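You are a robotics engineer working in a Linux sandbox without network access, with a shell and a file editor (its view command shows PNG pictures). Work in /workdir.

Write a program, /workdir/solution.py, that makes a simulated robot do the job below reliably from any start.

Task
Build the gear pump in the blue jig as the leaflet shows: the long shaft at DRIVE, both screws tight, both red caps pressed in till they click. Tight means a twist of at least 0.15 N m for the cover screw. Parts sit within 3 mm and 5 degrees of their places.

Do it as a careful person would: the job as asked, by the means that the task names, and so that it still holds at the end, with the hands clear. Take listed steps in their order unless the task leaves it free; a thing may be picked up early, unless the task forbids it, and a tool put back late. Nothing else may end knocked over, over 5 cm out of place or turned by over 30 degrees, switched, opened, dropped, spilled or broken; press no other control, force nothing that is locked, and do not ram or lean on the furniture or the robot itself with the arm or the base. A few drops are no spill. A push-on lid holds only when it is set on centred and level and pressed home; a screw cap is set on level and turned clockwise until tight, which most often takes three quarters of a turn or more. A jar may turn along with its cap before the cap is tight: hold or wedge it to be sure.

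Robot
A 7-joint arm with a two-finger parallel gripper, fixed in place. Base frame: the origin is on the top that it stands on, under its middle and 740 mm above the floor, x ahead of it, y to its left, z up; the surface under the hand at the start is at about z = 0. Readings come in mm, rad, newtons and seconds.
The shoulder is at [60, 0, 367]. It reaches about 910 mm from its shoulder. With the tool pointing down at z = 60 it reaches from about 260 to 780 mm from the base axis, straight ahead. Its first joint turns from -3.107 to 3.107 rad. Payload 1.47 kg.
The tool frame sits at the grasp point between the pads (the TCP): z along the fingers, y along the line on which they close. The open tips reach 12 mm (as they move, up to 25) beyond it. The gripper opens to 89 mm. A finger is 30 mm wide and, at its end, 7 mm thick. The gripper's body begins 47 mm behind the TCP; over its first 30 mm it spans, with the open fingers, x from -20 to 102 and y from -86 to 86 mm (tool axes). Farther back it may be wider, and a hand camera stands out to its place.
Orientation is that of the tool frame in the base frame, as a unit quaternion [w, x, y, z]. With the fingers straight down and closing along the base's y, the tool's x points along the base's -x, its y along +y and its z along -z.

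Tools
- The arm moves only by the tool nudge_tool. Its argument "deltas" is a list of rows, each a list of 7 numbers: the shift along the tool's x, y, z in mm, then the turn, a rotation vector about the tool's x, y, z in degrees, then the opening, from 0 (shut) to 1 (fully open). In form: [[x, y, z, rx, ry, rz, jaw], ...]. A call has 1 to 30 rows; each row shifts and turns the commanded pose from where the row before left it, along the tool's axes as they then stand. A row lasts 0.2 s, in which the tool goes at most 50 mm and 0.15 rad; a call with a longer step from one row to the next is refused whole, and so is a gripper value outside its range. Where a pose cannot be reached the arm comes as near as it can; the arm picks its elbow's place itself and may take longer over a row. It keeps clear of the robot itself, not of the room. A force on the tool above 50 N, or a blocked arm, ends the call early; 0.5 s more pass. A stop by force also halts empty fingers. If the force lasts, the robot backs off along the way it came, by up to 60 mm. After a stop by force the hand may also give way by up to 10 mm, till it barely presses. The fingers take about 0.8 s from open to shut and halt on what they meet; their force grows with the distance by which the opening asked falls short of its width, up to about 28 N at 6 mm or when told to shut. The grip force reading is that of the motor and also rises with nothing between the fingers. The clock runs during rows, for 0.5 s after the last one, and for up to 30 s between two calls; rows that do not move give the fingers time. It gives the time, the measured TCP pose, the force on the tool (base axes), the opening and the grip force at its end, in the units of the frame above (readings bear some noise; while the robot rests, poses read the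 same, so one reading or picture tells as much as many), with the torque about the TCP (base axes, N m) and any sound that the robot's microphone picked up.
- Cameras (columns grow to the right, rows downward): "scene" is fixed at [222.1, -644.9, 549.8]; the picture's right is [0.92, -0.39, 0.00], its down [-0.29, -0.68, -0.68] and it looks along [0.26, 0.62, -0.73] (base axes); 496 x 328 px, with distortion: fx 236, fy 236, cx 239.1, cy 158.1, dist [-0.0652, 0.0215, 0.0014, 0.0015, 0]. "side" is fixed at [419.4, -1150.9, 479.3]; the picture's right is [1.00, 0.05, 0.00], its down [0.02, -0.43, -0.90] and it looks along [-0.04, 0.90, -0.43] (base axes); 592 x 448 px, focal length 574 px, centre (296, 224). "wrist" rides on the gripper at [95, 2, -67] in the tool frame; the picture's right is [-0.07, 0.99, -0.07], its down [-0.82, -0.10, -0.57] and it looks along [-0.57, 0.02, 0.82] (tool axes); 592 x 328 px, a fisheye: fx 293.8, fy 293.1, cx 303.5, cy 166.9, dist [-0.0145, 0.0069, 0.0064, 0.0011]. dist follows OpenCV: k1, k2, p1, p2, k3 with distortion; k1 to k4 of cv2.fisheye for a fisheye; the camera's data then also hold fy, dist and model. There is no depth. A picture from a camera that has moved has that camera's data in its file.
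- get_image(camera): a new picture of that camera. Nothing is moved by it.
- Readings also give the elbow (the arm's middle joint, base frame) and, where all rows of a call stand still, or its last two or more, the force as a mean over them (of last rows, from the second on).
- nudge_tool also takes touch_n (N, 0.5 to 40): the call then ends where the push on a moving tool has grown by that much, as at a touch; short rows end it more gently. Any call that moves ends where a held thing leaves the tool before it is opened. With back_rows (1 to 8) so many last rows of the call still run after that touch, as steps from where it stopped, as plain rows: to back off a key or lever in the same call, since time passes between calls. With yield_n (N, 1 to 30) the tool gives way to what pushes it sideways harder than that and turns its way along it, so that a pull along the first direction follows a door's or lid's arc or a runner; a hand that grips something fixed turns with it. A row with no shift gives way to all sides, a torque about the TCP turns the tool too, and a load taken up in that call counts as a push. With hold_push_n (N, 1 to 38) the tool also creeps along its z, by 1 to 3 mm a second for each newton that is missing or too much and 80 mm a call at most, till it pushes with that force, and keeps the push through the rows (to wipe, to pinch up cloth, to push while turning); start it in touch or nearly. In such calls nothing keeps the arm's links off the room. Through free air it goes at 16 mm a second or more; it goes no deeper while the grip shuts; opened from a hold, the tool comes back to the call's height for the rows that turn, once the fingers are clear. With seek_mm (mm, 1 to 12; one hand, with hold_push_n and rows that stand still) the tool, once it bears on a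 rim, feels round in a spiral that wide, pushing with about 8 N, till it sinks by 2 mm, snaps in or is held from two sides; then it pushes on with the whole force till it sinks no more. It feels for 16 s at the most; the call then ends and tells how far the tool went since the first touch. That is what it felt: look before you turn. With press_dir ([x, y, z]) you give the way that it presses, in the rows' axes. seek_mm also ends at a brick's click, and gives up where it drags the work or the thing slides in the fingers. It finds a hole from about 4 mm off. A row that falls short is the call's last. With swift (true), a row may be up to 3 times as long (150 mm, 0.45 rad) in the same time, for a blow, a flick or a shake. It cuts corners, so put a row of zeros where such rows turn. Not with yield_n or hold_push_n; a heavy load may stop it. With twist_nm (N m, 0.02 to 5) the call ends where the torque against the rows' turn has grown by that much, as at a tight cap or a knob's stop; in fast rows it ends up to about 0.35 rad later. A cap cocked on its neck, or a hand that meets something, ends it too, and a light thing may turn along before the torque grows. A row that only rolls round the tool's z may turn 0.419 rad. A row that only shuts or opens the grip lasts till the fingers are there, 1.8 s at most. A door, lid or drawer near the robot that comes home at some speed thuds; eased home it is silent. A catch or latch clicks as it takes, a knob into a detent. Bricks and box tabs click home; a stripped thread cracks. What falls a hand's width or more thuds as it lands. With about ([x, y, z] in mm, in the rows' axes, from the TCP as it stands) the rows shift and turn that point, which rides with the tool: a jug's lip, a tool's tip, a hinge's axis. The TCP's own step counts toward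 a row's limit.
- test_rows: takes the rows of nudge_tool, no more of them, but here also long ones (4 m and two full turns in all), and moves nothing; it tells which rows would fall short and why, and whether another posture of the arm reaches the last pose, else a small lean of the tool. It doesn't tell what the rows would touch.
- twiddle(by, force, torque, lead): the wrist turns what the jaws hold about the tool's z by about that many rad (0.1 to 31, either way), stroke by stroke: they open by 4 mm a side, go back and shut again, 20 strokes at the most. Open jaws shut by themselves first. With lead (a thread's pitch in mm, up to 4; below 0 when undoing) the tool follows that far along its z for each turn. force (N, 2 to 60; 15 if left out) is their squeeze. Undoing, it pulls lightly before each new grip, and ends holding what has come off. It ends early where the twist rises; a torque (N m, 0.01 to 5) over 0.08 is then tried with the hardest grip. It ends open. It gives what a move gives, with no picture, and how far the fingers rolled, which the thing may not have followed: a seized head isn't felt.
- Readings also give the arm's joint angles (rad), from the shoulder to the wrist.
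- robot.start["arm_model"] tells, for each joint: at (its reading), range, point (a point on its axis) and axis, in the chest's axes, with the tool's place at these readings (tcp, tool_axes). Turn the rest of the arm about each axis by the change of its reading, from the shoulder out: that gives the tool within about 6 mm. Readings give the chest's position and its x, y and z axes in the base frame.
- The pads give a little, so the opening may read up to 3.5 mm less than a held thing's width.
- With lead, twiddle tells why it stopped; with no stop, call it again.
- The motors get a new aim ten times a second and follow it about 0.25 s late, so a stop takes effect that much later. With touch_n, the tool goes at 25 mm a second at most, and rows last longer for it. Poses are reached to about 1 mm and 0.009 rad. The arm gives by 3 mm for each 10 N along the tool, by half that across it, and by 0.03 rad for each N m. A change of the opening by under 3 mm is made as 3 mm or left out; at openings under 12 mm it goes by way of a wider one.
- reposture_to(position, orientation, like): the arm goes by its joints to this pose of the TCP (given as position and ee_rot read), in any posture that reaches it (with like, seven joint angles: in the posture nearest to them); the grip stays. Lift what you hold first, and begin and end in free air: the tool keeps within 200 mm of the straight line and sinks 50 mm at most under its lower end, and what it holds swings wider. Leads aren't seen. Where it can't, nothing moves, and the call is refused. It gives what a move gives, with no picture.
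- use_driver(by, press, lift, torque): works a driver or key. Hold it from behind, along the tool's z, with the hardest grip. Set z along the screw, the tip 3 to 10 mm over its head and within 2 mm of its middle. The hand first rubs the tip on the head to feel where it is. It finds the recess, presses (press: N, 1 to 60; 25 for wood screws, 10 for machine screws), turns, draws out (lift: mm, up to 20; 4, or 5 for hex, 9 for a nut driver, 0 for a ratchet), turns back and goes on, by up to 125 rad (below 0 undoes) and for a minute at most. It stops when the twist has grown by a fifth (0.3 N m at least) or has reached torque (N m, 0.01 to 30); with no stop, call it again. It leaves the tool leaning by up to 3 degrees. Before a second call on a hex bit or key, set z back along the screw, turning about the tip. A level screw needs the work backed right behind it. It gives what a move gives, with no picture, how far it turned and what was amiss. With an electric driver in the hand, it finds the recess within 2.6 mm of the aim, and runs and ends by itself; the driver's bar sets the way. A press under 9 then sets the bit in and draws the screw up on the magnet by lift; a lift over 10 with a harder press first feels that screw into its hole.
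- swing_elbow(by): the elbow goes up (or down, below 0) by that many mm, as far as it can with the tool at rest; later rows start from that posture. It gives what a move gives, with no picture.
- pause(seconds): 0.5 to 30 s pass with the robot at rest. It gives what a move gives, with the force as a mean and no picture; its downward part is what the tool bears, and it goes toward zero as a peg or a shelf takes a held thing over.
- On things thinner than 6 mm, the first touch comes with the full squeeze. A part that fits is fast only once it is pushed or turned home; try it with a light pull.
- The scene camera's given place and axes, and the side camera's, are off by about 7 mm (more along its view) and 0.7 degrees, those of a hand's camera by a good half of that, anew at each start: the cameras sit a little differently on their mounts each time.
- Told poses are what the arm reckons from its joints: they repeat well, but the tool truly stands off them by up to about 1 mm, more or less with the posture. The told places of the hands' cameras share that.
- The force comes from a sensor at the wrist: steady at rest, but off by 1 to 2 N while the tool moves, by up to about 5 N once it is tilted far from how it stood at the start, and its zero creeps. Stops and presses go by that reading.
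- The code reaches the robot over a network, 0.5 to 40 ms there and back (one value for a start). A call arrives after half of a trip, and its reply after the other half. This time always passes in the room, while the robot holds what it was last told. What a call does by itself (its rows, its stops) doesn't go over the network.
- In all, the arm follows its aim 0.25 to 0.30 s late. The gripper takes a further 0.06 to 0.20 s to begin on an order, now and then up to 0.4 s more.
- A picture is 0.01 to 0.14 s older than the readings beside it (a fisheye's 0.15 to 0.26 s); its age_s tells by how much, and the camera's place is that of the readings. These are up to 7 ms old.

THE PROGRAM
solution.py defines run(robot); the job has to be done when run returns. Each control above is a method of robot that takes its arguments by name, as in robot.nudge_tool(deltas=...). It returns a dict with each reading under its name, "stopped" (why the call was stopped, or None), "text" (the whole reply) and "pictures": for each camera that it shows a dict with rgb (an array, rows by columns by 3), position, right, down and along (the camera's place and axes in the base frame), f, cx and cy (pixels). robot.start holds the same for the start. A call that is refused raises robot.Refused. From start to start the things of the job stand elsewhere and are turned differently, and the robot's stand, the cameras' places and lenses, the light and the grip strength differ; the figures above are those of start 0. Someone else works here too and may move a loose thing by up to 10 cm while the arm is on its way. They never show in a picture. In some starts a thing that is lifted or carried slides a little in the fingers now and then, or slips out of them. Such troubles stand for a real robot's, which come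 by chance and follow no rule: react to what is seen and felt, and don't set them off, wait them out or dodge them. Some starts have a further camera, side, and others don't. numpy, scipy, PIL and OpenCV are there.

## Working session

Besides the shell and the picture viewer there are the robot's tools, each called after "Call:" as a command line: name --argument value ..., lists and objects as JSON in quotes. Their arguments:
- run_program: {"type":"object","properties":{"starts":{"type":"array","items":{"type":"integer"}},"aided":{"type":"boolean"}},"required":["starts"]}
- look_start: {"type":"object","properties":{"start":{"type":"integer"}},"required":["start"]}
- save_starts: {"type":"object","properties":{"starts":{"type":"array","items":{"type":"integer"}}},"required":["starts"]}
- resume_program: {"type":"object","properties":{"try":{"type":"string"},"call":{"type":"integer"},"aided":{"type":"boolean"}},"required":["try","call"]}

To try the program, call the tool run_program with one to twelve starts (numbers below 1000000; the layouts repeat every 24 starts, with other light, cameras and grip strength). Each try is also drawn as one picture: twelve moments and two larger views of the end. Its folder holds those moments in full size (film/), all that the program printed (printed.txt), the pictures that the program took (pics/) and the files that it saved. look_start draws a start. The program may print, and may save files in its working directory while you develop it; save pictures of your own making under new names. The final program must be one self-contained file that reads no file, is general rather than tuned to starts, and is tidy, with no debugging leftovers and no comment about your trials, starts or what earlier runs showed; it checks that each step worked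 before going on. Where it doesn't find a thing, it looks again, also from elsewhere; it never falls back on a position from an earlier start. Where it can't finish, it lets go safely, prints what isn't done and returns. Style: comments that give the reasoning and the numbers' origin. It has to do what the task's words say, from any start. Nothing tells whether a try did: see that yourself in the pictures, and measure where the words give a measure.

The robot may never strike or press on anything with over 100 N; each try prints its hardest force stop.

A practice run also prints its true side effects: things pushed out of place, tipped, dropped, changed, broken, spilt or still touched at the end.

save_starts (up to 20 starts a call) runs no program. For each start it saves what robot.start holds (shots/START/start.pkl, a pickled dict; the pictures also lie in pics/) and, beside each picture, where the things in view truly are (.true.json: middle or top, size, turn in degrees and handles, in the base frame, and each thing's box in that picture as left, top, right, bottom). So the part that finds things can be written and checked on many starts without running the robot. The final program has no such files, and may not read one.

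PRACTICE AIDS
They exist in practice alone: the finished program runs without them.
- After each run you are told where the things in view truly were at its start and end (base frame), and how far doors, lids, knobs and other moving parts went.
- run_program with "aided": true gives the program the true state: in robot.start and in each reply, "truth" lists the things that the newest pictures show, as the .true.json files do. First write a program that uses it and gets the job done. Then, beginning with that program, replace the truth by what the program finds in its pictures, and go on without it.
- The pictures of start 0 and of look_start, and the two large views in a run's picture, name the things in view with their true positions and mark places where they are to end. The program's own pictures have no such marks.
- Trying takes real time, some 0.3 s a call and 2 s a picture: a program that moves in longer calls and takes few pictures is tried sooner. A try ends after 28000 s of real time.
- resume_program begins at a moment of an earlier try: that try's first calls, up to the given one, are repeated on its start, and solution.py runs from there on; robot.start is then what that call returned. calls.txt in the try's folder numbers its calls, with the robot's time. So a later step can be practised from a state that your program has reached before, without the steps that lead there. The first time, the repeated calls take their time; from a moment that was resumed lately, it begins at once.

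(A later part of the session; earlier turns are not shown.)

Call:
run_program --starts '[38,39,40,41,42,43,44,46,47,49]'

```text
start 38: the program ran to its end; ended at 1716 s after 1169 calls; force stops 0; side effects: none; picture: runs/040_start38/film.png
truly, at the start (base frame, mm): pump end plate middle [200.0, -213.0, 1.0], turned -129.0 degrees; pump housing middle [213.0, -371.0, 1.0], turned 142.0 degrees; drive gear middle [375.0, -541.0, 26.0], turned 116.0 degrees; idler gear middle [363.0, -681.0, 13.0], turned 129.0 degrees; pump cover middle [61.0, -288.0, 0.0], turned 131.0 degrees; bearing bush middle [300.0, -471.0, -1.0], turned 178.0 degrees; pump dowel middle [392.0, -486.0, 17.0], turned -51.0 degrees; bearing bush middle [420.0, -302.0, -1.0], turned 102.0 degrees; pump dowel middle [419.0, -520.0, 17.0], turned -51.0 degrees; cover screw middle [419.0, -578.0, -3.0], turned -174.0 degrees; cover screw middle [564.0, -649.0, -3.0], turned -4.0 degrees; port cap middle [479.0, -379.0, 0.0], turned -162.0 degrees; port cap middle [435.0, -470.0, 0.0], turned 49.0 degrees; yellow hex key middle [560.0, -544.0, 54.0], turned -51.0 degrees; leaflet middle [551.0, -167.0, 124.0], turned -34.0 degrees
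truly, at the end (base frame, mm): pump end plate middle [308.0, -349.0, 11.0], turned -51.0 degrees; pump housing middle [308.0, -349.0, 29.0], turned 128.0 degrees; drive gear middle [300.0, -339.0, 42.0], turned 150.0 degrees; idler gear middle [315.0, -359.0, 29.0], turned 159.0 degrees; pump cover middle [308.0, -349.0, 46.0], turned -52.0 degrees; bearing bush middle [315.0, -359.0, 13.0], turned -178.0 degrees; pump dowel middle [275.0, -333.0, 27.0], turned -54.0 degrees; bearing bush middle [300.0, -339.0, 13.0], turned 79.0 degrees; pump dowel middle [341.0, -365.0, 27.0], turned -42.0 degrees; cover screw middle [316.0, -385.0, 38.0], turned -163.0 degrees; cover screw middle [300.0, -313.0, 38.0], turned -134.0 degrees; port cap middle [294.0, -360.0, 56.0], turned -141.0 degrees; port cap middle [322.0, -338.0, 56.0], turned 10.0 degrees; leaflet middle [551.0, -167.0, 124.0], turned -34.0 degrees; yellow hex key middle [561.0, -544.0, 54.0], turned -51.0 degrees
[484] cover: the part slipped out of the fingers
[1167] The pump is built.

start 39: the program ran to its end; ended at 1385 s after 956 calls; force stops 0; side effects: none; picture: runs/040_start39/film.png
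truly, at the start (base frame, mm): pump end plate middle [259.0, -130.0, 1.0], turned 86.0 degrees; pump housing middle [186.0, -270.0, 1.0], turned -29.0 degrees; drive gear middle [248.0, -490.0, 26.0], turned -99.0 degrees; idler gear middle [356.0, -589.0, 13.0], turned -166.0 degrees; pump cover middle [402.0, -271.0, 1.0], turned 149.0 degrees; bearing bush middle [211.0, -431.0, -1.0], turned 68.0 degrees; pump dowel middle [419.0, -440.0, 17.0], turned -42.0 degrees; bearing bush middle [250.0, -349.0, -1.0], turned -73.0 degrees; pump dowel middle [452.0, -470.0, 17.0], turned -42.0 degrees; cover screw middle [426.0, -618.0, -3.0], turned 180.0 degrees; cover screw middle [593.0, -610.0, -3.0], turned 0.0 degrees; port cap middle [419.0, -363.0, 0.0], turned -49.0 degrees; port cap middle [295.0, -424.0, 0.0], turned -40.0 degrees
truly, at the end (base frame, mm): pump end plate middle [315.0, -319.0, 11.0], turned 138.0 degrees; pump housing middle [315.0, -319.0, 29.0], turned -42.0 degrees; drive gear middle [306.0, -311.0, 42.0], turned -52.0 degrees; idler gear middle [324.0, -328.0, 29.0], turned -123.0 degrees; pump cover middle [315.0, -319.0, 47.0], turned -42.0 degrees; bearing bush middle [324.0, -327.0, 14.0], turned 86.0 degrees; pump dowel middle [280.0, -309.0, 28.0], turned -40.0 degrees; bearing bush middle [306.0, -311.0, 13.0], turned 4.0 degrees; pump dowel middle [350.0, -329.0, 28.0], turned -40.0 degrees; cover screw middle [329.0, -353.0, 38.0], turned -117.0 degrees; cover screw middle [301.0, -285.0, 38.0], turned 83.0 degrees; port cap middle [326.0, -306.0, 57.0], turned -56.0 degrees; port cap middle [303.0, -332.0, 56.0], turned -124.0 degrees; leaflet middle [554.0, -93.0, 125.0], turned -55.0 degrees; yellow hex key middle [595.0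, -472.0, 54.0], turned -42.0 degrees
[954] The pump is built.

start 40: the program ran to its end; ended at 1589 s after 1083 calls; force stops 0; side effects: none; picture: runs/040_start40/film.png
truly, at the start (base frame, mm): pump end plate middle [181.0, -130.0, 3.0], turned 151.0 degrees; pump housing middle [196.0, -325.0, 3.0], turned -36.0 degrees; drive gear middle [348.0, -554.0, 6.0], turned 138.0 degrees; idler gear middle [465.0, -519.0, 21.0], turned -40.0 degrees; pump cover middle [275.0, -399.0, 3.0], turned 71.0 degrees; bearing bush middle [313.0, -205.0, 1.0], turned -148.0 degrees; pump dowel middle [468.0, -404.0, 19.0], turned -40.0 degrees; bearing bush middle [306.0, -141.0, 1.0], turned 9.0 degrees; pump dowel middle [502.0, -432.0, 19.0], turned -40.0 degrees; cover screw middle [553.0, -423.0, -1.0], turned 44.0 degrees; cover screw middle [572.0, -567.0, -1.0], turned -74.0 degrees; port cap middle [559.0, -249.0, 2.0], turned 61.0 degrees; port cap middle [614.0, -287.0, 2.0], turned 137.0 degrees
truly, at the end (base frame, mm): pump end plate middle [358.0, -287.0, 13.0], turned 140.0 degrees; pump housing middle [358.0, -287.0, 31.0], turned -40.0 degrees; drive gear middle [348.0, -279.0, 44.0], turned -6.0 degrees; idler gear middle [368.0, -295.0, 31.0], turned 16.0 degrees; pump cover middle [358.0, -287.0, 49.0], turned -40.0 degrees; bearing bush middle [349.0, -279.0, 15.0], turned -158.0 degrees; pump dowel middle [323.0, -278.0, 29.0], turned -36.0 degrees; bearing bush middle [368.0, -295.0, 15.0], turned -11.0 degrees; pump dowel middle [394.0, -296.0, 29.0], turned -29.0 degrees; cover screw middle [373.0, -320.0, 40.0], turned -155.0 degrees; cover screw middle [343.0, -254.0, 40.0], turned 5.0 degrees; port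 cap middle [347.0, -301.0, 58.0], turned -125.0 degrees; port cap middle [370.0, -274.0, 58.0], turned 1.0 degrees; leaflet middle [631.0, -100.0, 127.0], turned -35.0 degrees; yellow hex key middle [646.0, -428.0, 56.0], turned -40.0 degrees
[364] drive gear: it does not seem to be where it was
[591] cover: it hangs 3.7 mm above its seat
[1081] The pump is built.

start 41: the program ran to its end; ended at 848 s after 637 calls; force stops 0; side effects: none; picture: runs/040_start41/film.png
truly, at the start (base frame, mm): pump end plate middle [359.0, -396.0, 2.0], turned -75.0 degrees; pump housing middle [434.0, -157.0, 2.0], turned -46.0 degrees; drive gear middle [455.0, -533.0, 26.0], turned -38.0 degrees; idler gear middle [558.0, -617.0, 13.0], turned 94.0 degrees; pump cover middle [591.0, -248.0, 1.0], turned 159.0 degrees; bearing bush middle [447.0, -363.0, 0.0], turned 8.0 degrees; pump dowel middle [576.0, -403.0, 18.0], turned -39.0 degrees; bearing bush middle [204.0, -134.0, 0.0], turned -9.0 degrees; pump dowel middle [610.0, -431.0, 18.0], turned -39.0 degrees; cover screw middle [594.0, -491.0, -2.0], turned 19.0 degrees; cover screw middle [479.0, -495.0, -2.0], turned -159.0 degrees; port cap middle [470.0, -428.0, 1.0], turned -124.0 degrees; port cap middle [660.0, -356.0, 11.0], turned -39.0 degrees
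truly, at the end (base frame, mm): pump end plate middle [465.0, -288.0, 12.0], turned -39.0 degrees; pump housing middle [465.0, -289.0, 30.0], turned -39.0 degrees; drive gear middle [455.0, -281.0, 42.0], turned -3.0 degrees; idler gear middle [474.0, -297.0, 29.0], turned 123.0 degrees; pump cover middle [465.0, -289.0, 47.0], turned -39.0 degrees; bearing bush middle [455.0, -281.0, 14.0], turned 10.0 degrees; pump dowel middle [429.0, -280.0, 28.0], turned -39.0 degrees; bearing bush middle [474.0, -296.0, 14.0], turned 25.0 degrees; pump dowel middle [500.0, -297.0, 28.0], turned -39.0 degrees; cover screw middle [586.0, -488.0, -2.0], turned -126.0 degrees; cover screw middle [480.0, -322.0, 43.0], turned -133.0 degrees; port cap middle [470.0, -428.0, 1.0], turned -124.0 degrees; port cap middle [660.0, -356.0, 11.0], turned -39.0 degrees; yellow hex key middle [753.0, -424.0, 55.0], turned -39.0 degrees
[306] housing: it does not seem to be where it was
[548] screw: the fingers can neither take the part nor shove it
[556] screw: the fingers can neither take the part nor shove it
[579] screw: the fingers can neither take the part nor shove it
[587] screw: the fingers can neither take the part nor shove it
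[595] screw: the fingers can neither take the part nor shove it
[603] screw: the fingers can neither take the part nor shove it
[611] screw: the fingers can neither take the part nor shove it
[619] screw: the fingers can neither take the part nor shove it
[627] screw: the fingers can neither take the part nor shove it
[635] screw: the fingers can neither take the part nor shove it
[635] Stopped: screw: no success in 10 attempts. Not done: screw, screw, cap, cap.

start 42: the program ran to its end; ended at 2133 s after 1524 calls; force stops 0; side effects: none; picture: runs/040_start42/film.png
truly, at the start (base frame, mm): pump end plate middle [450.0, -152.0, 3.0], turned -63.0 degrees; pump housing middle [316.0, -85.0, 3.0], turned -133.0 degrees; drive gear middle [322.0, -397.0, 28.0], turned 37.0 degrees; idler gear middle [387.0, -550.0, 8.0], turned -42.0 degrees; pump cover middle [250.0, -323.0, 2.0], turned 132.0 degrees; bearing bush middle [191.0, -110.0, 1.0], turned 139.0 degrees; pump dowel middle [439.0, -395.0, 19.0], turned -48.0 degrees; bearing bush middle [190.0, -239.0, 1.0], turned 17.0 degrees; pump dowel middle [468.0, -428.0, 19.0], turned -48.0 degrees; cover screw middle [417.0, -347.0, -1.0], turned -114.0 degrees; cover screw middle [573.0, -513.0, -1.0], turned 2.0 degrees; port cap middle [501.0, -329.0, 12.0], turned -48.0 degrees; port cap middle [535.0, -434.0, 2.0], turned 58.0 degrees; leaflet middle [644.0, -103.0, 126.0], turned -41.0 degrees; yellow hex key middle [611.0, -445.0, 56.0], turned -48.0 degrees
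truly, at the end (base frame, mm): pump end plate middle [349.0, -263.0, 13.0], turned -48.0 degrees; pump housing middle [348.0, -263.0, 31.0], turned 132.0 degrees; drive gear middle [340.0, -253.0, 44.0], turned 73.0 degrees; idler gear middle [356.0, -272.0, 31.0], turned 138.0 degrees; pump cover middle [348.0, -262.0, 49.0], turned -48.0 degrees; bearing bush middle [357.0, -272.0, 15.0], turned 136.0 degrees; pump dowel middle [314.0, -249.0, 29.0], turned -49.0 degrees; bearing bush middle [340.0, -253.0, 15.0], turned 33.0 degrees; pump dowel middle [382.0, -277.0, 31.0], turned -38.0 degrees; cover screw middle [359.0, -298.0, 45.0], turned -150.0 degrees; cover screw middle [339.0, -228.0, 45.0], turned 96.0 degrees; port cap middle [501.0, -329.0, 12.0], turned -48.0 degrees; port cap middle [535.0, -434.0, 2.0], turned 58.0 degrees; yellow hex key middle [279.0, -318.0, 52.0], turned -118.0 degrees
[107] end plate: it is not in its seat (felt -2.6 mm off its height)
[161] end plate: it is not in its seat (felt -2.7 mm off its height)
[220] end plate: it is not in its seat (felt -2.5 mm off its height)
[529] housing: it is not in its seat (felt -2.5 mm off its height)
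[587] housing: it is not in its seat (felt -2.6 mm off its height)
[638] housing: it is not in its seat (felt -2.5 mm off its height)
[1296] tightening the screws: the key has slid in the fingers and is taken anew
[1297] tightening the screws: the part slipped out of the fingers
[1359] tightening the screws: it does not seem to be where it was
[1394] tightening the screws: the part slipped out of the fingers
[1522] Stopped: no hex key was found. Not done: screw, screw, cap, cap.

start 43: the program ran to its end; ended at 452 s after 340 calls; force stops 0; side effects: none; picture: runs/040_start43/film.png
truly, at the start (base frame, mm): pump end plate middle [303.0, -196.0, 8.0], turned 176.0 degrees; pump housing middle [178.0, -380.0, 8.0], turned -136.0 degrees; drive gear middle [215.0, -527.0, 33.0], turned -77.0 degrees; idler gear middle [402.0, -615.0, 20.0], turned -45.0 degrees; pump cover middle [118.0, -256.0, 8.0], turned 75.0 degrees; bearing bush middle [226.0, -458.0, 6.0], turned 9.0 degrees; pump dowel middle [340.0, -424.0, 24.0], turned -49.0 degrees; bearing bush middle [36.0, -312.0, 6.0], turned 77.0 degrees; pump dowel middle [368.0, -457.0, 24.0], turned -49.0 degrees; cover screw middle [332.0, -493.0, 4.0], turned -99.0 degrees; cover screw middle [407.0, -552.0, 4.0], turned -140.0 degrees; port cap middle [419.0, -241.0, 7.0], turned 115.0 degrees; port cap middle [366.0, -409.0, 7.0], turned 169.0 degrees
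truly, at the end (base frame, mm): pump end plate middle [250.0, -290.0, 18.0], turned 131.0 degrees; pump housing middle [178.0, -380.0, 8.0], turned -136.0 degrees; drive gear middle [215.0, -527.0, 33.0], turned -77.0 degrees; idler gear middle [402.0, -615.0, 20.0], turned -45.0 degrees; pump cover middle [118.0, -256.0, 8.0], turned 75.0 degrees; bearing bush middle [258.0, -300.0, 21.0], turned 14.0 degrees; pump dowel middle [340.0, -424.0, 24.0], turned -49.0 degrees; bearing bush middle [242.0, -281.0, 21.0], turned 117.0 degrees; pump dowel middle [217.0, -276.0, 34.0], turned -50.0 degrees; cover screw middle [332.0, -493.0, 4.0], turned -99.0 degrees; cover screw middle [407.0, -552.0, 4.0], turned -140.0 degrees; port cap middle [419.0, -241.0, 7.0], turned 115.0 degrees; port cap middle [366.0, -409.0, 7.0], turned 169.0 degrees; yellow hex key middle [510.0, -476.0, 61.0], turned -49.0 degrees
[338] dowel: the camera cannot get near enough
[338] dowel: the camera cannot get near enough
[338] dowel: the camera cannot get near enough
[338] dowel: the camera cannot get near enough
[338] dowel: the camera cannot get near enough
[338] dowel: the camera cannot get near enough
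[338] dowel: the camera cannot get near enough
[338] dowel: the camera cannot get near enough
[338] dowel: the camera cannot get near enough
[338] dowel: the camera cannot get near enough
[338] Stopped: dowel: no success in 10 attempts. Not done: dowel, housing, drive gear, idler gear, cover, screw, screw, cap, cap.

start 44: the program ran to its end; ended at 1708 s after 1130 calls; force stops 0; side effects: none; picture: runs/040_start44/film.png
truly, at the start (base frame, mm): pump end plate middle [202.0, -384.0, 4.0], turned 52.0 degrees; pump housing middle [126.0, -323.0, 4.0], turned 65.0 degrees; drive gear middle [331.0, -400.0, 28.0], turned -94.0 degrees; idler gear middle [412.0, -591.0, 15.0], turned 22.0 degrees; pump cover middle [373.0, -176.0, 3.0], turned -33.0 degrees; bearing bush middle [391.0, -357.0, 2.0], turned -164.0 degrees; pump dowel middle [437.0, -406.0, 20.0], turned -41.0 degrees; bearing bush middle [245.0, -114.0, 2.0], turned 90.0 degrees; pump dowel middle [470.0, -434.0, 20.0], turned -41.0 degrees; cover screw middle [573.0, -313.0, 0.0], turned 16.0 degrees; cover screw middle [537.0, -492.0, 23.0], turned -41.0 degrees; port cap middle [442.0, -234.0, 3.0], turned -118.0 degrees; port cap middle [504.0, -238.0, 3.0], turned 32.0 degrees; yellow hex key middle [613.0, -432.0, 57.0], turned -41.0 degrees; leaflet middle [557.0, -58.0, 127.0], turned -49.0 degrees
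truly, at the end (base frame, mm): pump end plate middle [329.0, -287.0, 14.0], turned 139.0 degrees; pump housing middle [328.0, -287.0, 32.0], turned 139.0 degrees; drive gear middle [319.0, -278.0, 44.0], turned -55.0 degrees; idler gear middle [338.0, -295.0, 32.0], turned 62.0 degrees; pump cover middle [328.0, -286.0, 49.0], turned -41.0 degrees; bearing bush middle [338.0, -295.0, 16.0], turned -167.0 degrees; pump dowel middle [293.0, -277.0, 30.0], turned -37.0 degrees; bearing bush middle [319.0, -278.0, 16.0], turned 109.0 degrees; pump dowel middle [364.0, -296.0, 30.0], turned -30.0 degrees; cover screw middle [314.0, -253.0, 41.0], turned 114.0 degrees; cover screw middle [343.0, -320.0, 41.0], turned -47.0 degrees; port cap middle [316.0, -300.0, 59.0], turned -137.0 degrees; port cap middle [340.0, -273.0, 59.0], turned -12.0 degrees; leaflet middle [557.0, -58.0, 127.0], turned -49.0 degrees; yellow hex key middle [612.0, -432.0, 57.0], turned -42.0 degrees
[666] tightening the screws: the key has slid in the fingers and is taken anew
[921] tightening the screws: the key has slid in the fingers and is taken anew
[1128] The pump is built.

start 46: the program ran to its end; ended at 1532 s after 977 calls; force stops 0; side effects: none; picture: runs/040_start46/film.png
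truly, at the start (base frame, mm): pump end plate middle [204.0, -271.0, 7.0], turned 89.0 degrees; pump housing middle [351.0, -101.0, 7.0], turned -140.0 degrees; drive gear middle [242.0, -367.0, 32.0], turned 74.0 degrees; idler gear middle [312.0, -476.0, 19.0], turned -56.0 degrees; pump cover middle [243.0, -80.0, 6.0], turned -143.0 degrees; bearing bush middle [369.0, -342.0, 5.0], turned 106.0 degrees; pump dowel middle [417.0, -378.0, 23.0], turned -51.0 degrees; bearing bush middle [383.0, -202.0, 5.0], turned -122.0 degrees; pump dowel middle [445.0, -412.0, 23.0], turned -51.0 degrees; cover screw middle [499.0, -431.0, 3.0], turned -106.0 degrees; cover screw middle [350.0, -550.0, 3.0], turned -95.0 degrees; port cap middle [407.0, -334.0, 6.0], turned 89.0 degrees; port cap middle [461.0, -216.0, 6.0], turned 155.0 degrees; leaflet middle [605.0, -76.0, 130.0], turned -57.0 degrees
truly, at the end (base frame, mm): pump end plate middle [332.0, -242.0, 17.0], turned 129.0 degrees; pump housing middle [331.0, -242.0, 35.0], turned 129.0 degrees; drive gear middle [323.0, -232.0, 48.0], turned 115.0 degrees; idler gear middle [339.0, -252.0, 35.0], turned -18.0 degrees; pump cover middle [331.0, -242.0, 52.0], turned -51.0 degrees; bearing bush middle [339.0, -251.0, 19.0], turned 126.0 degrees; pump dowel middle [298.0, -226.0, 33.0], turned -44.0 degrees; bearing bush middle [324.0, -232.0, 19.0], turned -134.0 degrees; pump dowel middle [365.0, -257.0, 33.0], turned -41.0 degrees; cover screw middle [323.0, -206.0, 44.0], turned 56.0 degrees; cover screw middle [340.0, -277.0, 44.0], turned -135.0 degrees; port cap middle [345.0, -231.0, 62.0], turned -137.0 degrees; port cap middle [318.0, -253.0, 62.0], turned -130.0 degrees; leaflet middle [605.0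, -76.0, 130.0], turned -57.0 degrees; yellow hex key middle [587.0, -435.0, 60.0], turned -51.0 degrees
[126] bush: it does not seem to be where it was
[975] The pump is built.

start 47: the program ran to its end; ended at 2191 s after 1766 calls; force stops 0; side effects: none; picture: runs/040_start47/film.png
truly, at the start (base frame, mm): pump end plate middle [401.0, -167.0, 3.0], turned 169.0 degrees; pump housing middle [240.0, -203.0, 3.0], turned 161.0 degrees; drive gear middle [323.0, -493.0, 28.0], turned 175.0 degrees; idler gear middle [430.0, -547.0, 15.0], turned 83.0 degrees; pump cover middle [276.0, -401.0, 3.0], turned 171.0 degrees; bearing bush middle [332.0, -331.0, 1.0], turned -159.0 degrees; pump dowel middle [464.0, -385.0, 19.0], turned -43.0 degrees; bearing bush middle [560.0, -273.0, 1.0], turned 100.0 degrees; pump dowel middle [497.0, -415.0, 19.0], turned -43.0 degrees; cover screw middle [517.0, -570.0, -1.0], turned -142.0 degrees; cover screw middle [479.0, -612.0, -1.0], turned -58.0 degrees; port cap middle [499.0, -235.0, 2.0], turned -37.0 degrees; port cap middle [510.0, -350.0, 2.0], turned -79.0 degrees
truly, at the end (base frame, mm): pump end plate middle [361.0, -263.0, 13.0], turned 137.0 degrees; pump housing middle [361.0, -263.0, 31.0], turned 137.0 degrees; drive gear middle [352.0, -255.0, 44.0], turned -139.0 degrees; idler gear middle [370.0, -271.0, 31.0], turned 106.0 degrees; pump cover middle [361.0, -263.0, 49.0], turned -42.0 degrees; bearing bush middle [352.0, -254.0, 15.0], turned -141.0 degrees; pump dowel middle [326.0, -253.0, 30.0], turned -68.0 degrees; bearing bush middle [370.0, -271.0, 15.0], turned 86.0 degrees; pump dowel middle [396.0, -274.0, 30.0], turned 130.0 degrees; cover screw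 middle [375.0, -297.0, 45.0], turned -156.0 degrees; cover screw middle [348.0, -229.0, 45.0], turned 91.0 degrees; port cap middle [499.0, -235.0, 2.0], turned -37.0 degrees; port cap middle [510.0, -350.0, 2.0], turned -79.0 degrees; yellow hex key middle [300.0, -452.0, 52.0], turned -120.0 degrees; leaflet middle [555.0, -45.0, 127.0], turned -49.0 degrees
[243] dowel: it is not in its seat (felt -3.4 mm off its height)
[389] dowel: it hangs 21.2 mm above its seat
[434] dowel: it does not seem to be where it was
[551] dowel: it hangs 18.2 mm above its seat
[575] dowel: it does not seem to be where it was
[696] dowel: it hangs 19.7 mm above its seat
[822] dowel: it hangs 18.6 mm above its seat
[947] dowel: it hangs 18.9 mm above its seat
[1181] dowel: it does not seem to be where it was
[1289] housing: the part slipped out of the fingers
[1542] tightening the screws: the part slipped out of the fingers
[1604] tightening the screws: it does not seem to be where it was
[1635] tightening the screws: the jaws shut to 0.0 mm instead of 6.2
[1764] Stopped: no hex key was found. Not done: screw, screw, cap, cap.

start 49: the program ran to its end; ended at 1582 s after 1093 calls; force stops 0; side effects: none; picture: runs/040_start49/film.png
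truly, at the start (base frame, mm): pump end plate middle [433.0, -114.0, 1.0], turned 156.0 degrees; pump housing middle [525.0, 79.0, 1.0], turned -176.0 degrees; drive gear middle [541.0, -123.0, 26.0], turned -73.0 degrees; idler gear middle [756.0, -62.0, 7.0], turned -44.0 degrees; pump cover middle [367.0, 58.0, 1.0], turned 82.0 degrees; bearing bush middle [343.0, -97.0, -1.0], turned 104.0 degrees; pump dowel middle [628.0, -18.0, 17.0], turned 0.0 degrees; bearing bush middle [344.0, -51.0, -1.0], turned 93.0 degrees; pump dowel middle [672.0, -18.0, 17.0], turned 0.0 degrees; cover screw middle [721.0, 118.0, -3.0], turned -98.0 degrees; cover screw middle [827.0, -106.0, -3.0], turned 22.0 degrees; port cap middle [609.0, 31.0, 0.0], turned -22.0 degrees; port cap middle [650.0, 25.0, 0.0], turned -131.0 degrees; leaflet middle [583.0, 289.0, 125.0], turned 3.0 degrees
truly, at the end (base frame, mm): pump end plate middle [469.0, 2.0, 11.0], turned 180.0 degrees; pump housing middle [469.0, 1.0, 29.0], turned 180.0 degrees; drive gear middle [456.0, 1.0, 42.0], turned -30.0 degrees; idler gear middle [481.0, 1.0, 30.0], turned 10.0 degrees; pump cover middle [469.0, 1.0, 47.0], turned 0.0 degrees; bearing bush middle [481.0, 1.0, 14.0], turned 117.0 degrees; pump dowel middle [436.0, -15.0, 28.0], turned 0.0 degrees; bearing bush middle [456.0, 1.0, 13.0], turned 105.0 degrees; pump dowel middle [502.0, 17.0, 28.0], turned 5.0 degrees; cover screw middle [502.0, -15.0, 38.0], turned -78.0 degrees; cover screw middle [436.0, 18.0, 38.0], turned 152.0 degrees; port cap middle [469.0, -16.0, 56.0], turned -57.0 degrees; port cap middle [468.0, 19.0, 57.0], turned 21.0 degrees; leaflet middle [583.0, 289.0, 125.0], turned 3.0 degrees; yellow hex key middle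 [778.0, 77.0, 54.0], turned 0.0 degrees
[559] screw: the part slipped out of the fingers
[1019] cap: the part slipped out of the fingers
[1091] The pump is built.
```

```bash
cd /workdir && W=170 ./lg 040_start43 296 340 | tail -32; echo; ./ev 040_start41 500 590
```

```text
 318 428.8 fit/find/close_views/picture PIC
 319 430.5 fit/find/close_views/travel/cross [395.4 -250.4 84.8] F [-0.8 0.5 -0.9] T -0.07 -0.12 0.02 w 0.0 
 320 431.5 fit/find/close_views/travel [395.4 -250.3 85.6] F [-0.9 0.3 -0.6] T -0.04 -0.12 0.02 w 0.0 
 322 432.3 fit/find/close_views/picture PIC
 322 432.3 RECOGNISE 2 views 0s dowel [550.5 -263.1 -5.] T90 ev1.7
 323 434.5 fit/find/close_views/travel/cross [466.3 -206.4 107.4] F [-1.5 0.5 -0.8] T -0.12 -0.14 0.13 w 0.0 
 324 435.5 fit/find/close_views/travel [466.5 -205.7 107.1] F [-1.4 0.6 -0.8] T -0.11 -0.13 0.15 w 0.0 
 326 436.3 fit/find/close_views/picture PIC
 327 438.5 fit/find/close_views/travel/cross [445.5 -266.7 103.6] F [-1.3 0.4 -0.6] T -0.06 -0.16 0.08 w 0.0 
 328 439.5 fit/find/close_views/travel [445.4 -266.3 103.7] F [-1.2 0.1 -0.9] T -0.06 -0.17 0.07 w 0.0 
 330 440.3 fit/find/close_views/picture PIC
 330 440.3 RECOGNISE 2 views 1s dowel LOST
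 331 442.6 fit/find/search_near/sweep/travel/cross [402. -212.1 178.3] F [-0.8 0.5 -0.4] T -0.07 -0.10 0.03 w 0.0 
 332 443.6 fit/find/search_near/sweep/travel [402.3 -212. 177.8] F [-1.1 0.2 -0.6] T -0.04 -0.15 0.06 w 0.0 
 334 444.4 fit/find/search_near/sweep/picture PIC
 335 446.6 fit/find/search_near/sweep/travel/cross [384.6 -228. 177.3] F [-1.3 0.4 -0.4] T -0.06 -0.14 0.09 w 0.0 
 336 447.5 fit/find/search_near/sweep/travel [384.8 -227. 179.4] F [-1.1 0.5 -0.3] T -0.06 -0.12 0.08 w 0.0 
 338 448.3 fit/find/search_near/sweep/picture PIC
 338 448.3 RECOGNISE 4 views 1s dowel [697.8 -194.5 -5.] T90 ev1.6
 338 448.3 PRINT dowel: the camera cannot get near enough
 338 448.3 PRINT dowel: the camera cannot get near enough
 338 448.3 PRINT dowel: the camera cannot get near enough
 338 448.3 PRINT dowel: the camera cannot get near enough
 338 448.3 PRINT dowel: the camera cannot get near enough
 338 448.3 PRINT dowel: the camera cannot get near enough
 338 448.3 PRINT dowel: the camera cannot get near enough
 338 448.3 PRINT dowel: the camera cannot get near enough
 338 448.3 PRINT dowel: the camera cannot get near enough
 338 448.3 PRINT dowel: the camera cannot get near enough
 338 448.3 PRINT Stopped: dowel: no success in 10 attempts. Not done: dowel, housing, drive gear, idler gear, cover, screw, screw, cap, cap.
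 339 450.1 retire [384.8 -227.1 189.7] F [-0.9 0.4 -0.2] T -0.04 -0.10 0.05 w 0.0 
 340 451.7 retire/jaws [384.8 -227.3 189.7] F [-0.9 0.5 -0.4] T -0.05 -0.09 0.06 w 60.4 

 509 681.1 PUMP False [-0.5 -1.4 0. 0.2] slid [-0.5 -1.4] q 0.00
 512 686.9 LOWERED screw calls 3 off [0.5 -0.7 0.3 -0.1 0.2 0.1]
 519 700.0 TAMP screw 5.2
 523 703.2 PUMP True [0.4 -0.5 0. -0.4] slid [0.4 -0.5] q 0.74
 531 711.0 RECOGNISE 2 views 1s screw [228.2 -77. -4.2] T85 ev5.0
 531 711.0 MOVE none 0s
 548 736.1 RECOGNISE 2 views 1s screw [220.3 -79.1 -4.2] T85 ev5.3
 548 736.1 MOVE none 0s
 548 736.1 PRINT screw: the fingers can neither take the part nor shove it
 556 745.7 RECOGNISE 2 views 1s screw [220.4 -79.4 -4.2] T85 ev4.6
 556 745.7 MOVE none 0s
 556 745.7 PRINT screw: the fingers can neither take the part nor shove it
 564 755.0 RECOGNISE 2 views 1s screw [220.7 -78.2 -4.2] T85 ev2.8
 564 755.0 MOVE none 0s
 579 774.3 RECOGNISE 2 views 1s screw [220.6 -79.6 -4.2] T85 ev5.2
 579 774.3 MOVE none 0s
 579 774.3 PRINT screw: the fingers can neither take the part nor shove it
 587 784.5 RECOGNISE 2 views 1s screw [221.3 -78. -4.2] T85 ev2.8
 587 784.5 MOVE none 0s
 587 784.5 PRINT screw: the fingers can neither take the part nor shove it
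```

```bash
cd /workdir && ./ev 040_start42 0 300 | grep -v RECOG| head -30; echo; ./ev 040_start42 1100 1530 | cut -c1-130 | tail -60
```

```text
 83 135.5 MOVE end plate 0s seat=(0, 0, 0) pick h165 l0 place h180 l0 w54.0 open64.0 short-0.0 [-0. 0. 8.1] [0. 0. 0.]
 99 155.7 LOWERED end plate calls 3 off [0.9 -0.4 -0.1 0.1 0. 0.2]
 104 163.7 TAMP end plate -2.6
 107 166.3 PUMP True [-0.8 0. -2. -0.1] slid [-0.7 -0.] q 0.82
 107 166.3 PRINT end plate: it is not in its seat (felt -2.6 mm off its height)
 135 202.1 MOVE end plate 0s seat=(0, 0, 0) pick h180 l0 place h180 l0 w54.0 open64.0 short-0.0 [-0. 0. 8.1] [-0.8 0. 0.]
 153 224.1 LOWERED end plate calls 5 off [1. -0.6 0.1 0. 0.1 -0.1]
 158 232.3 TAMP end plate -2.7
 161 234.9 PUMP True [-1.1 -0.4 -2.4 0.2] slid [-1. -0.4] q 0.84
 161 234.9 PRINT end plate: it is not in its seat (felt -2.7 mm off its height)
 189 266.4 MOVE end plate 0s seat=(0, 0, 0) pick h-180 l0 place h-180 l0 w54.0 open64.0 short-0.0 [-0. 0. 8.1] [-1.1 -0.4 0.]
 210 291.9 LOWERED end plate calls 8 off [1.3 -0.6 -0.4 0. 0.4 0.2]
 216 301.9 TAMP end plate -2.5
 220 305.8 PUMP True [0.1 -0.3 -1.6 -0.] slid [0.2 -0.3] q 0.85
 220 305.8 PRINT end plate: it is not in its seat (felt -2.5 mm off its height)
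 252 344.1 MOVE end plate 0s seat=(0, 0, 0) pick h180 l0 place h180 l0 w54.0 open64.0 short-0.0 [-0. 0. 8.1] [0.1 -0.3 0.]
 273 368.3 LOWERED end plate calls 10 off [0.1 -1.3 -0.8 -0. -0.6 -0.6]
 279 377.4 TAMP end plate -2.4
 283 381.3 PUMP True [0.4 -0.2 -1.2 0.6] slid [0.4 -0.3] q 0.83
 290 391.7 MOVE bush 1s seat=(-12.5, 0, 4) pick h170 l-0 place h-173 l0 w18.0 open28.0 short8.5 [-0. 0. 18.] [-12.1 -0.3 4.]

1100 1473.8 FELT [0. 1.5 -0.4]
1105 1485.1 TURN 60 yaw -60 depth -1.4 twist 0.01 F [0.1 0.6 3.1] tip [0. 1.5] head [31. -16.9 62.7] 
1121 1510.2 FELT [0. 1.2 -0.1]
1126 1521.5 TURN 60 yaw -60 depth -1.9 twist 0.00 F [-1.1 0.4 3.8] tip [0. 1.2] head [31. -16.9 62.7] 
1144 1549.5 FELT [0. -2.8 -0.3]
1149 1560.4 TURN 60 yaw -60 depth -5.5 twist 0.00 F [0.8 -0.4 3.2] tip [0. -2.8] head [31. -16.9 62.7] 
1166 1586.8 FELT [0. -3.1 -4.2]
1172 1599.1 TURN 60 yaw -60 depth -1.4 twist 0.00 F [0.5 -0.5 2.4] tip [0. -3.1] head [31. -16.9 62.7] 
1188 1624.3 FELT [0. -3. -4.3]
1193 1635.6 TURN 60 yaw -60 depth -1.5 twist -0.00 F [-0.1 0. 3.6] tip [0. -3.] head [31. -16.9 62.7] 
1210 1662.1 FELT [0. -3. -4.2]
1215 1673.3 TURN 60 yaw -60 depth -0.6 twist 0.01 F [2.2 -1.1 2.1] tip [0. -3.] head [31. -16.9 62.7] 
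1231 1698.4 FELT [0. -3.1 -4.]
1236 1709.7 TURN 60 yaw -60 depth -1.7 twist -0.01 F [0.6 -1.4 2.5] tip [0. -3.1] head [31. -16.9 62.7] 
1253 1735.9 FELT [0. -2.9 -4.]
1257 1746.2 TURN 60 yaw -60 depth -2.0 twist 0.01 F [-0.1 -0.3 3.8] tip [0. -2.9] head [31. -16.9 62.7] 
1274 1772.4 FELT [0. -2.8 -4.]
1279 1783.2 TURN 60 yaw -60 depth -6.7 twist -0.01 F [-0.2 -0.7 3.2] tip [0. -2.8] head [31. -16.9 62.7] 
1296 1809.3 FELT [0. -4.9 -15.5]
1296 1809.3 PRINT tightening the screws: the key has slid in the fingers and is taken anew
1297 1810.9 PRINT tightening the screws: the part slipped out of the fingers
1301 1817.5 TAMP screw 2.5
1305 1821.2 PUMP True [-1.5 -0.4 0. 0.4] slid [-1.5 -0.4] q 0.76
1309 1828.0 TAMP screw 2.3
1313 1831.7 PUMP True [-1.2 -0.5 -0. 0.4] slid [-1.2 -0.5] q 0.76
1321 1839.3 RECOGNISE 2 views 1s cap [149.8 69.5 8.] T0 ev4.7; hex key [211.5 40.4 -3.4] T87 ev5.5
1329 1847.5 RECOGNISE 2 views 2s cap [251.1 25.5 -2.] T90 ev4.1; hex key [212.3 41.8 -3.4] T87 ev8.5
1329 1847.5 MOVE hex key 3s seat=None pick h-128 l3 place h172 l3 w6.2 open16.2 short-0.0 [78.5 -0. 13.] [-57.4 -122. -6.4]
1355 1882.3 RECOGNISE 2 views 1s hex key [1.4 -131.6 -3.4] T87 ev9.7
1355 1882.3 MOVE hex key 0s seat=(310, 75, -6) pick h172 l3 place h-110 l-84 w6.2 open16.2 short-0.0 [46.7 -0. 14.5] [310. 75. -6.
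1359 1888.0 PRINT tightening the screws: it does not seem to be where it was
1364 1896.1 TAMP screw 2.5
1368 1899.8 PUMP True [-1.8 -0.5 0. 0.4] slid [-1.8 -0.5] q 0.75
1372 1906.7 TAMP screw 2.7
1376 1910.3 PUMP True [-1.8 -0.7 -0. 0.4] slid [-1.8 -0.7] q 0.75
1384 1918.1 RECOGNISE 2 views 1s hex key [1.1 -129.7 -3.4] T87 ev9.2
1384 1918.1 MOVE hex key 0s seat=(310, 75, -6) pick h172 l3 place h-110 l-84 w6.2 open16.2 short-0.0 [46.7 -0. 14.5] [310. 75. -6.
1394 1932.2 PRINT tightening the screws: the part slipped out of the fingers
1398 1939.7 TAMP screw 2.4
1402 1943.2 PUMP True [-0.9 -0.6 -0. 0.5] slid [-0.9 -0.6] q 0.79
1406 1949.8 TAMP screw 2.4
1410 1953.2 PUMP True [-1. -0.6 -0. 0.5] slid [-1. -0.6] q 0.79
1418 1962.2 RECOGNISE 2 views 1s hex key [-43. -145.4 -3.4] T87 ev5.5
1426 1971.0 RECOGNISE 2 views 0s hex key [50.1 -117.4 -3.4] T87 ev7.5
1434 1980.3 RECOGNISE 2 views 1s hex key [-43.3 -139.3 -3.4] T87 ev4.7
1442 1997.4 RECOGNISE 2 views 1s hex key [51.3 -108.5 -3.4] T87 ev6.2
1450 2007.1 RECOGNISE 2 views 1s hex key [-44.8 -132.2 -3.4] T87 ev4.7
1458 2024.2 RECOGNISE 2 views 1s hex key [49.1 -100.5 -3.4] T87 ev6.3
1466 2033.7 RECOGNISE 2 views 1s hex key [-46.2 -125. -3.4] T87 ev4.7
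1474 2050.8 RECOGNISE 2 views 0s hex key [47.8 -92.3 -3.4] T87 ev6.3
1482 2060.2 RECOGNISE 2 views 1s hex key [-46.8 -119.7 -3.4] T87 ev4.4
1490 2077.4 RECOGNISE 2 views 0s hex key [45.7 -84.4 -3.4] T87 ev6.3
1498 2086.7 RECOGNISE 2 views 1s hex key [-49.2 -112.6 -3.4] T87 ev4.5
1506 2103.7 RECOGNISE 2 views 0s hex key [43.3 -77.6 -3.4] T87 ev6.3
1514 2113.0 RECOGNISE 2 views 1s hex key [-49.8 -106.8 -3.4] T87 ev4.3
1522 2130.1 RECOGNISE 2 views 0s hex key [41.4 -71.3 -3.4] T87 ev6.3
1522 2130.1 PRINT Stopped: no hex key was found. Not done: screw, screw, cap, cap.
```

```bash
cd /workdir && grep -h "TAMP end plate" runs/0{30,32,39,40}*/log.txt | awk '{printf "%s ",$NF}'; echo; W=420 ./ev 040_start43 0 322 | grep RECOG; cat t22.py | head -30
```

```text
-0.4 0.2 -0.1 0.1 0.4 0.1 -0.8 0.3 -0.4 -0.1 0.4 0.1 -0.2 -0.5 -0.2 -0.3 0.2 -0.3 0.2 0.6 -0.4 0.1 -0.3 0.1 -0.7 -0.4 0.2 0.1 -0.2 0.0 -1.0 0.6 -0.4 -0.2 0.0 -2.6 -2.7 -2.5 -2.4 -0.5 -0.9 0.1 -0.4 -0.6 
 80 103.5 RECOGNISE 13 views 23s end plate [-37.2 100.8 -1.] T0 ev14.6; housing [20.1 -114.1 -1.] T0 ev14.1; cover [-112.9 -78.1 -2.] T0 ev16.2; drive gear [156. -181.7 23.8] T-0 ev5.6; idler gear LOST; bush [-123.9 -176.4 -3.] T-0 ev6.8; dowel [282.2 -231.9 -5.] T90 ev1.3; screw [299.7 -52.6 -4.2] T85 ev6.4; cap [164.8 10. -2.] T90 ev4.2; bush [110.8 -127.9 -3.] T0 ev6.5; dowel [158.8 -19.8 15.] T-0 ev1.6; screw [20
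 88 140.0 RECOGNISE 2 views 0s end plate [-37.2 100.7 -1.] T0 ev13.8
 126 190.9 RECOGNISE 2 views 1s bush [-124.7 -175.1 -3.] T0 ev5.1
 171 246.9 RECOGNISE 2 views 1s bush [110.8 -126.9 -3.] T0 ev6.2
 250 343.8 RECOGNISE 2 views 1s cap [164.7 9.9 -2.] T90 ev4.2; dowel [202.8 -19.7 15.] T0 ev2.7
 258 354.0 RECOGNISE 2 views 1s cap [164.8 9.7 -2.] T90 ev3.9; dowel [202.7 -19.9 15.] T0 ev3.0; screw [205.7 -71. -4.2] T85 ev5.9
 299 406.6 RECOGNISE 2 views 0s dowel LOST
 314 421.5 RECOGNISE 6 views 3s idler gear [344. -97.1 10.8] T-0 ev7.8; dowel [452.4 -269.9 -5.] T90 ev1.4
 322 432.3 RECOGNISE 2 views 0s dowel [550.5 -263.1 -5.] T90 ev1.7
from t19 import *
from collections import Counter
def why(job,part,goals,most=400):
    B=job.bench; jy=heading_of(B.jig); P=Planner(job.arm,B.room(part)); C=Counter(); seen=set()
    for number,pose,grip,w,o in P.picks(part.seen,goals):
        if number in seen: continue
        seen.add(number); a=pose@grip; key='w%.0f pick l%.0f place l%.0f'%(w,lean_of(a),lean_of(goals.poses[0]@grip))
        if not P.reaches(a): C[key+' pick unreachable']+=1; continue
        tools=goals.poses@grip; ok=np.isfinite(P.awkwardness(tools)); f=ok&(P.finger_room(tools,w+7,1.6)>=-goals.short); b=f&(P.body_room(tools,w+7,1.6)>=-goals.short)
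        C[key+(' awk' if not ok.any() else ' finger' if not f.any() else ' body' if not b.any() else ' OK' if any(P.reaches(t) for t in tools[b]) else ' unreachable')]+=1
        if len(seen)>most: break
    for k in sorted(C): print('   ',k,C[k])
if __name__=='__main__':
    job,B=mk(2); jy=heading_of(B.jig)
    for step in STEPS[:6]:
        p=next(p for p in B.parts if p.kind is step.kind and p.seat is None); p.seen=None; p.seat=shift(*step.seat)
    part=next(p for p in B.parts if p.kind is DRIVE_GEAR)
    put(part,B.top@shift(-28,-119,0)@spin('z',-22),115)
    print('seat'); why(job,part,job.seat_goals(STEPS[6]),4000)
    print('up'); why(job,part,job.resting_goals(DRIVE_GEAR,np.eye(4)),4000)
```

```bash
cd /workdir && ./lg 040_start42 1329 1350; grep -n "PIC" runs/040_start42/log.txt | awk '$2>1325&&$2<1400{printf "%s ",$2}'; grep "PIC" runs/040_start42/log.txt | awk '$1>1325&&$1<1400{printf "%s ",$1}'
```

```text
1329 1847.5 tighten_screws/put_key_back/find/close_views/picture PIC
1329 1847.5 RECOGNISE 2 views 2s cap [251.1 25.5 -2.] T90 ev4.1; hex key [212.3 41.8 -3.4] T87 ev8.5
1329 1847.5 MOVE hex key 3s seat=None pick h-128 l3 place h172 l3 w6.2 open16.2 short-0.0 top in tool [78.5 -0. 13.] [-57.4 -122. -6.4]
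1330 1854.0 tighten_screws/put_key_back/advance/take/hover/travel [200.6 26.2 66.9] F [0.8 0.1 -0.1] T 0.01 0.12 -0.01 w 16.7 
1331 1854.9 tighten_screws/put_key_back/advance/take/settle [199.2 25.8 65.9] F [0.5 0. -0.1] T 0.03 0.08 -0.01 w 16.7 
1332 1855.9 tighten_screws/put_key_back/advance/take/settle [200.6 26.4 65.6] F [0.6 0.2 -0.5] T 0.00 0.09 0.00 w 16.7 
1334 1856.7 tighten_screws/put_key_back/advance/take/check_still_there/picture PIC
1335 1860.3 tighten_screws/put_key_back/advance/take/feel [200.8 26.9 14.8] F [0.6 0.1 -0.3] T 0.01 0.10 0.00 w 16.7 
1336 1861.3 tighten_screws/put_key_back/advance/take [200.7 26.9 15.7] F [0.7 0.1 -0.4] T 0.01 0.11 0.00 w 16.7 
1337 1862.5 tighten_screws/put_key_back/advance/take/jaws [200.8 26.9 15.6] F [1. 0.3 -0.2] T -0.01 0.13 0.00 w 6.8 
1338 1864.3 tighten_screws/put_key_back/advance/take [200.2 26.8 36.3] F [0.5 0.2 -1.] T -0.01 0.10 0.00 w 6.8 
1339 1865.5 tighten_screws/put_key_back/advance/lay_down/hover/travel/glide [200.9 26.4 73.5] F [0.5 0.3 -0.7] T -0.02 0.10 0.00 w 6.8 
1340 1867.2 tighten_screws/put_key_back/advance/lay_down/hover/travel/cross [-18.5 -127.1 47.1] F [0.8 -0.1 -0.9] T 0.07 0.14 0.01 w 6.8 
1341 1868.2 tighten_screws/put_key_back/advance/lay_down/hover/travel [-19.3 -127.8 31.1] F [0.6 0.3 -0.8] T 0.01 0.10 0.00 w 6.8 
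1343 1869.0 tighten_screws/put_key_back/advance/lay_down/picture PIC
1344 1870.0 tighten_screws/put_key_back/advance/lay_down [-18.9 -127.4 26.8] F [0.6 0.4 -1.] T 0.01 0.11 0.01 w 6.8 
1345 1872.4 tighten_screws/put_key_back/advance/lay_down/feel [-18. -127.6 14.8] F [0.8 0.1 0.2] T -0.02 0.08 -0.01 w 6.8 stopped in row 9: the force 
1346 1873.3 tighten_screws/put_key_back/advance/lay_down/let_go/jaws [-18.6 -128.1 14.7] F [0.5 0.1 0.2] T 0.01 0.08 0.00 w 27.9 
1347 1874.9 tighten_screws/put_key_back/advance/lay_down/let_go [-18.8 -127.8 59.7] F [0.4 0.2 -0.2] T -0.01 0.07 0.01 w 27.9 
1348 1876.7 tighten_screws/put_key_back/find/close_views/travel/cross [-55.4 -134.2 82.9] F [0.5 0.2 -0.4] T -0.02 0.07 -0.04 w 27.9 
1349 1877.6 tighten_screws/put_key_back/find/close_views/travel [-54.2 -135.5 82.8] F [0.7 0. -0.4] T 0.00 0.08 -0.04 w 0.0 
1328.4 1338.2 1342.9 1346.4 1329 1334 1343 1351 1355 1359 1368 1376 1379 1384 1389 
```

```bash
cd /workdir && ./lg 040_start42 1385 1396; python3 rl.py 040_start42 1343 1351 1359 1384 1389 1418
```

```text
1385 1921.3 tighten_screws/put_key_back/advance/take/hover/travel/cross [13.9 -131.5 43.8] F [0.3 0.1 -0.2] T 0.00 0.06 0.00 w 0.0 
1386 1922.2 tighten_screws/put_key_back/advance/take/hover/travel [12. -130.8 42.7] F [0.5 0.1 -0.2] T 0.01 0.07 0.00 w 16.7 
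1387 1923.2 tighten_screws/put_key_back/advance/take/settle [13.3 -131.4 43.9] F [0.7 -0.1 -0.4] T 0.03 0.10 0.00 w 16.7 
1389 1924.0 tighten_screws/put_key_back/advance/take/check_still_there/picture PIC
1390 1926.7 tighten_screws/put_key_back/advance/take/feel [13.7 -131.5 13.5] F [0.5 0.5 -0.3] T -0.03 0.10 0.01 w 16.7 stopped in row 9: the force on 
1391 1927.6 tighten_screws/put_key_back/advance/take [13.7 -131.8 14.5] F [0.7 0. -0.5] T 0.02 0.10 0.00 w 16.7 
1392 1928.8 tighten_screws/put_key_back/advance/take/jaws [13.6 -131.8 14.3] F [0.7 0.1 -0.5] T 0.03 0.09 0.00 w 6.8 
1393 1930.6 tighten_screws/put_key_back/advance/take [13.5 -131.5 34.4] F [0.5 0. -0.8] T 0.04 0.08 0.00 w 6.8 
1394 1932.2 tighten_screws/put_key_back/advance/insert/hover/travel/glide [13.9 -131.3 139.5] F [0.2 0.1 -0.1] T 0.00 0.04 0.00 w 0.0 stopped in row 5
1394 1932.2 PRINT tightening the screws: the part slipped out of the fingers
1395 1934.9 tighten_screws/fit/secure/tamp/hover/travel/cross [31.6 -16.6 114.3] F [0.5 0.1 -0.3] T -0.01 0.07 -0.01 w 0.0 
1396 1935.9 tighten_screws/fit/secure/tamp/hover/travel [30.3 -16.2 114.6] F [0.8 0.2 -0.4] T 0.00 0.11 -0.01 w 0.0 
```

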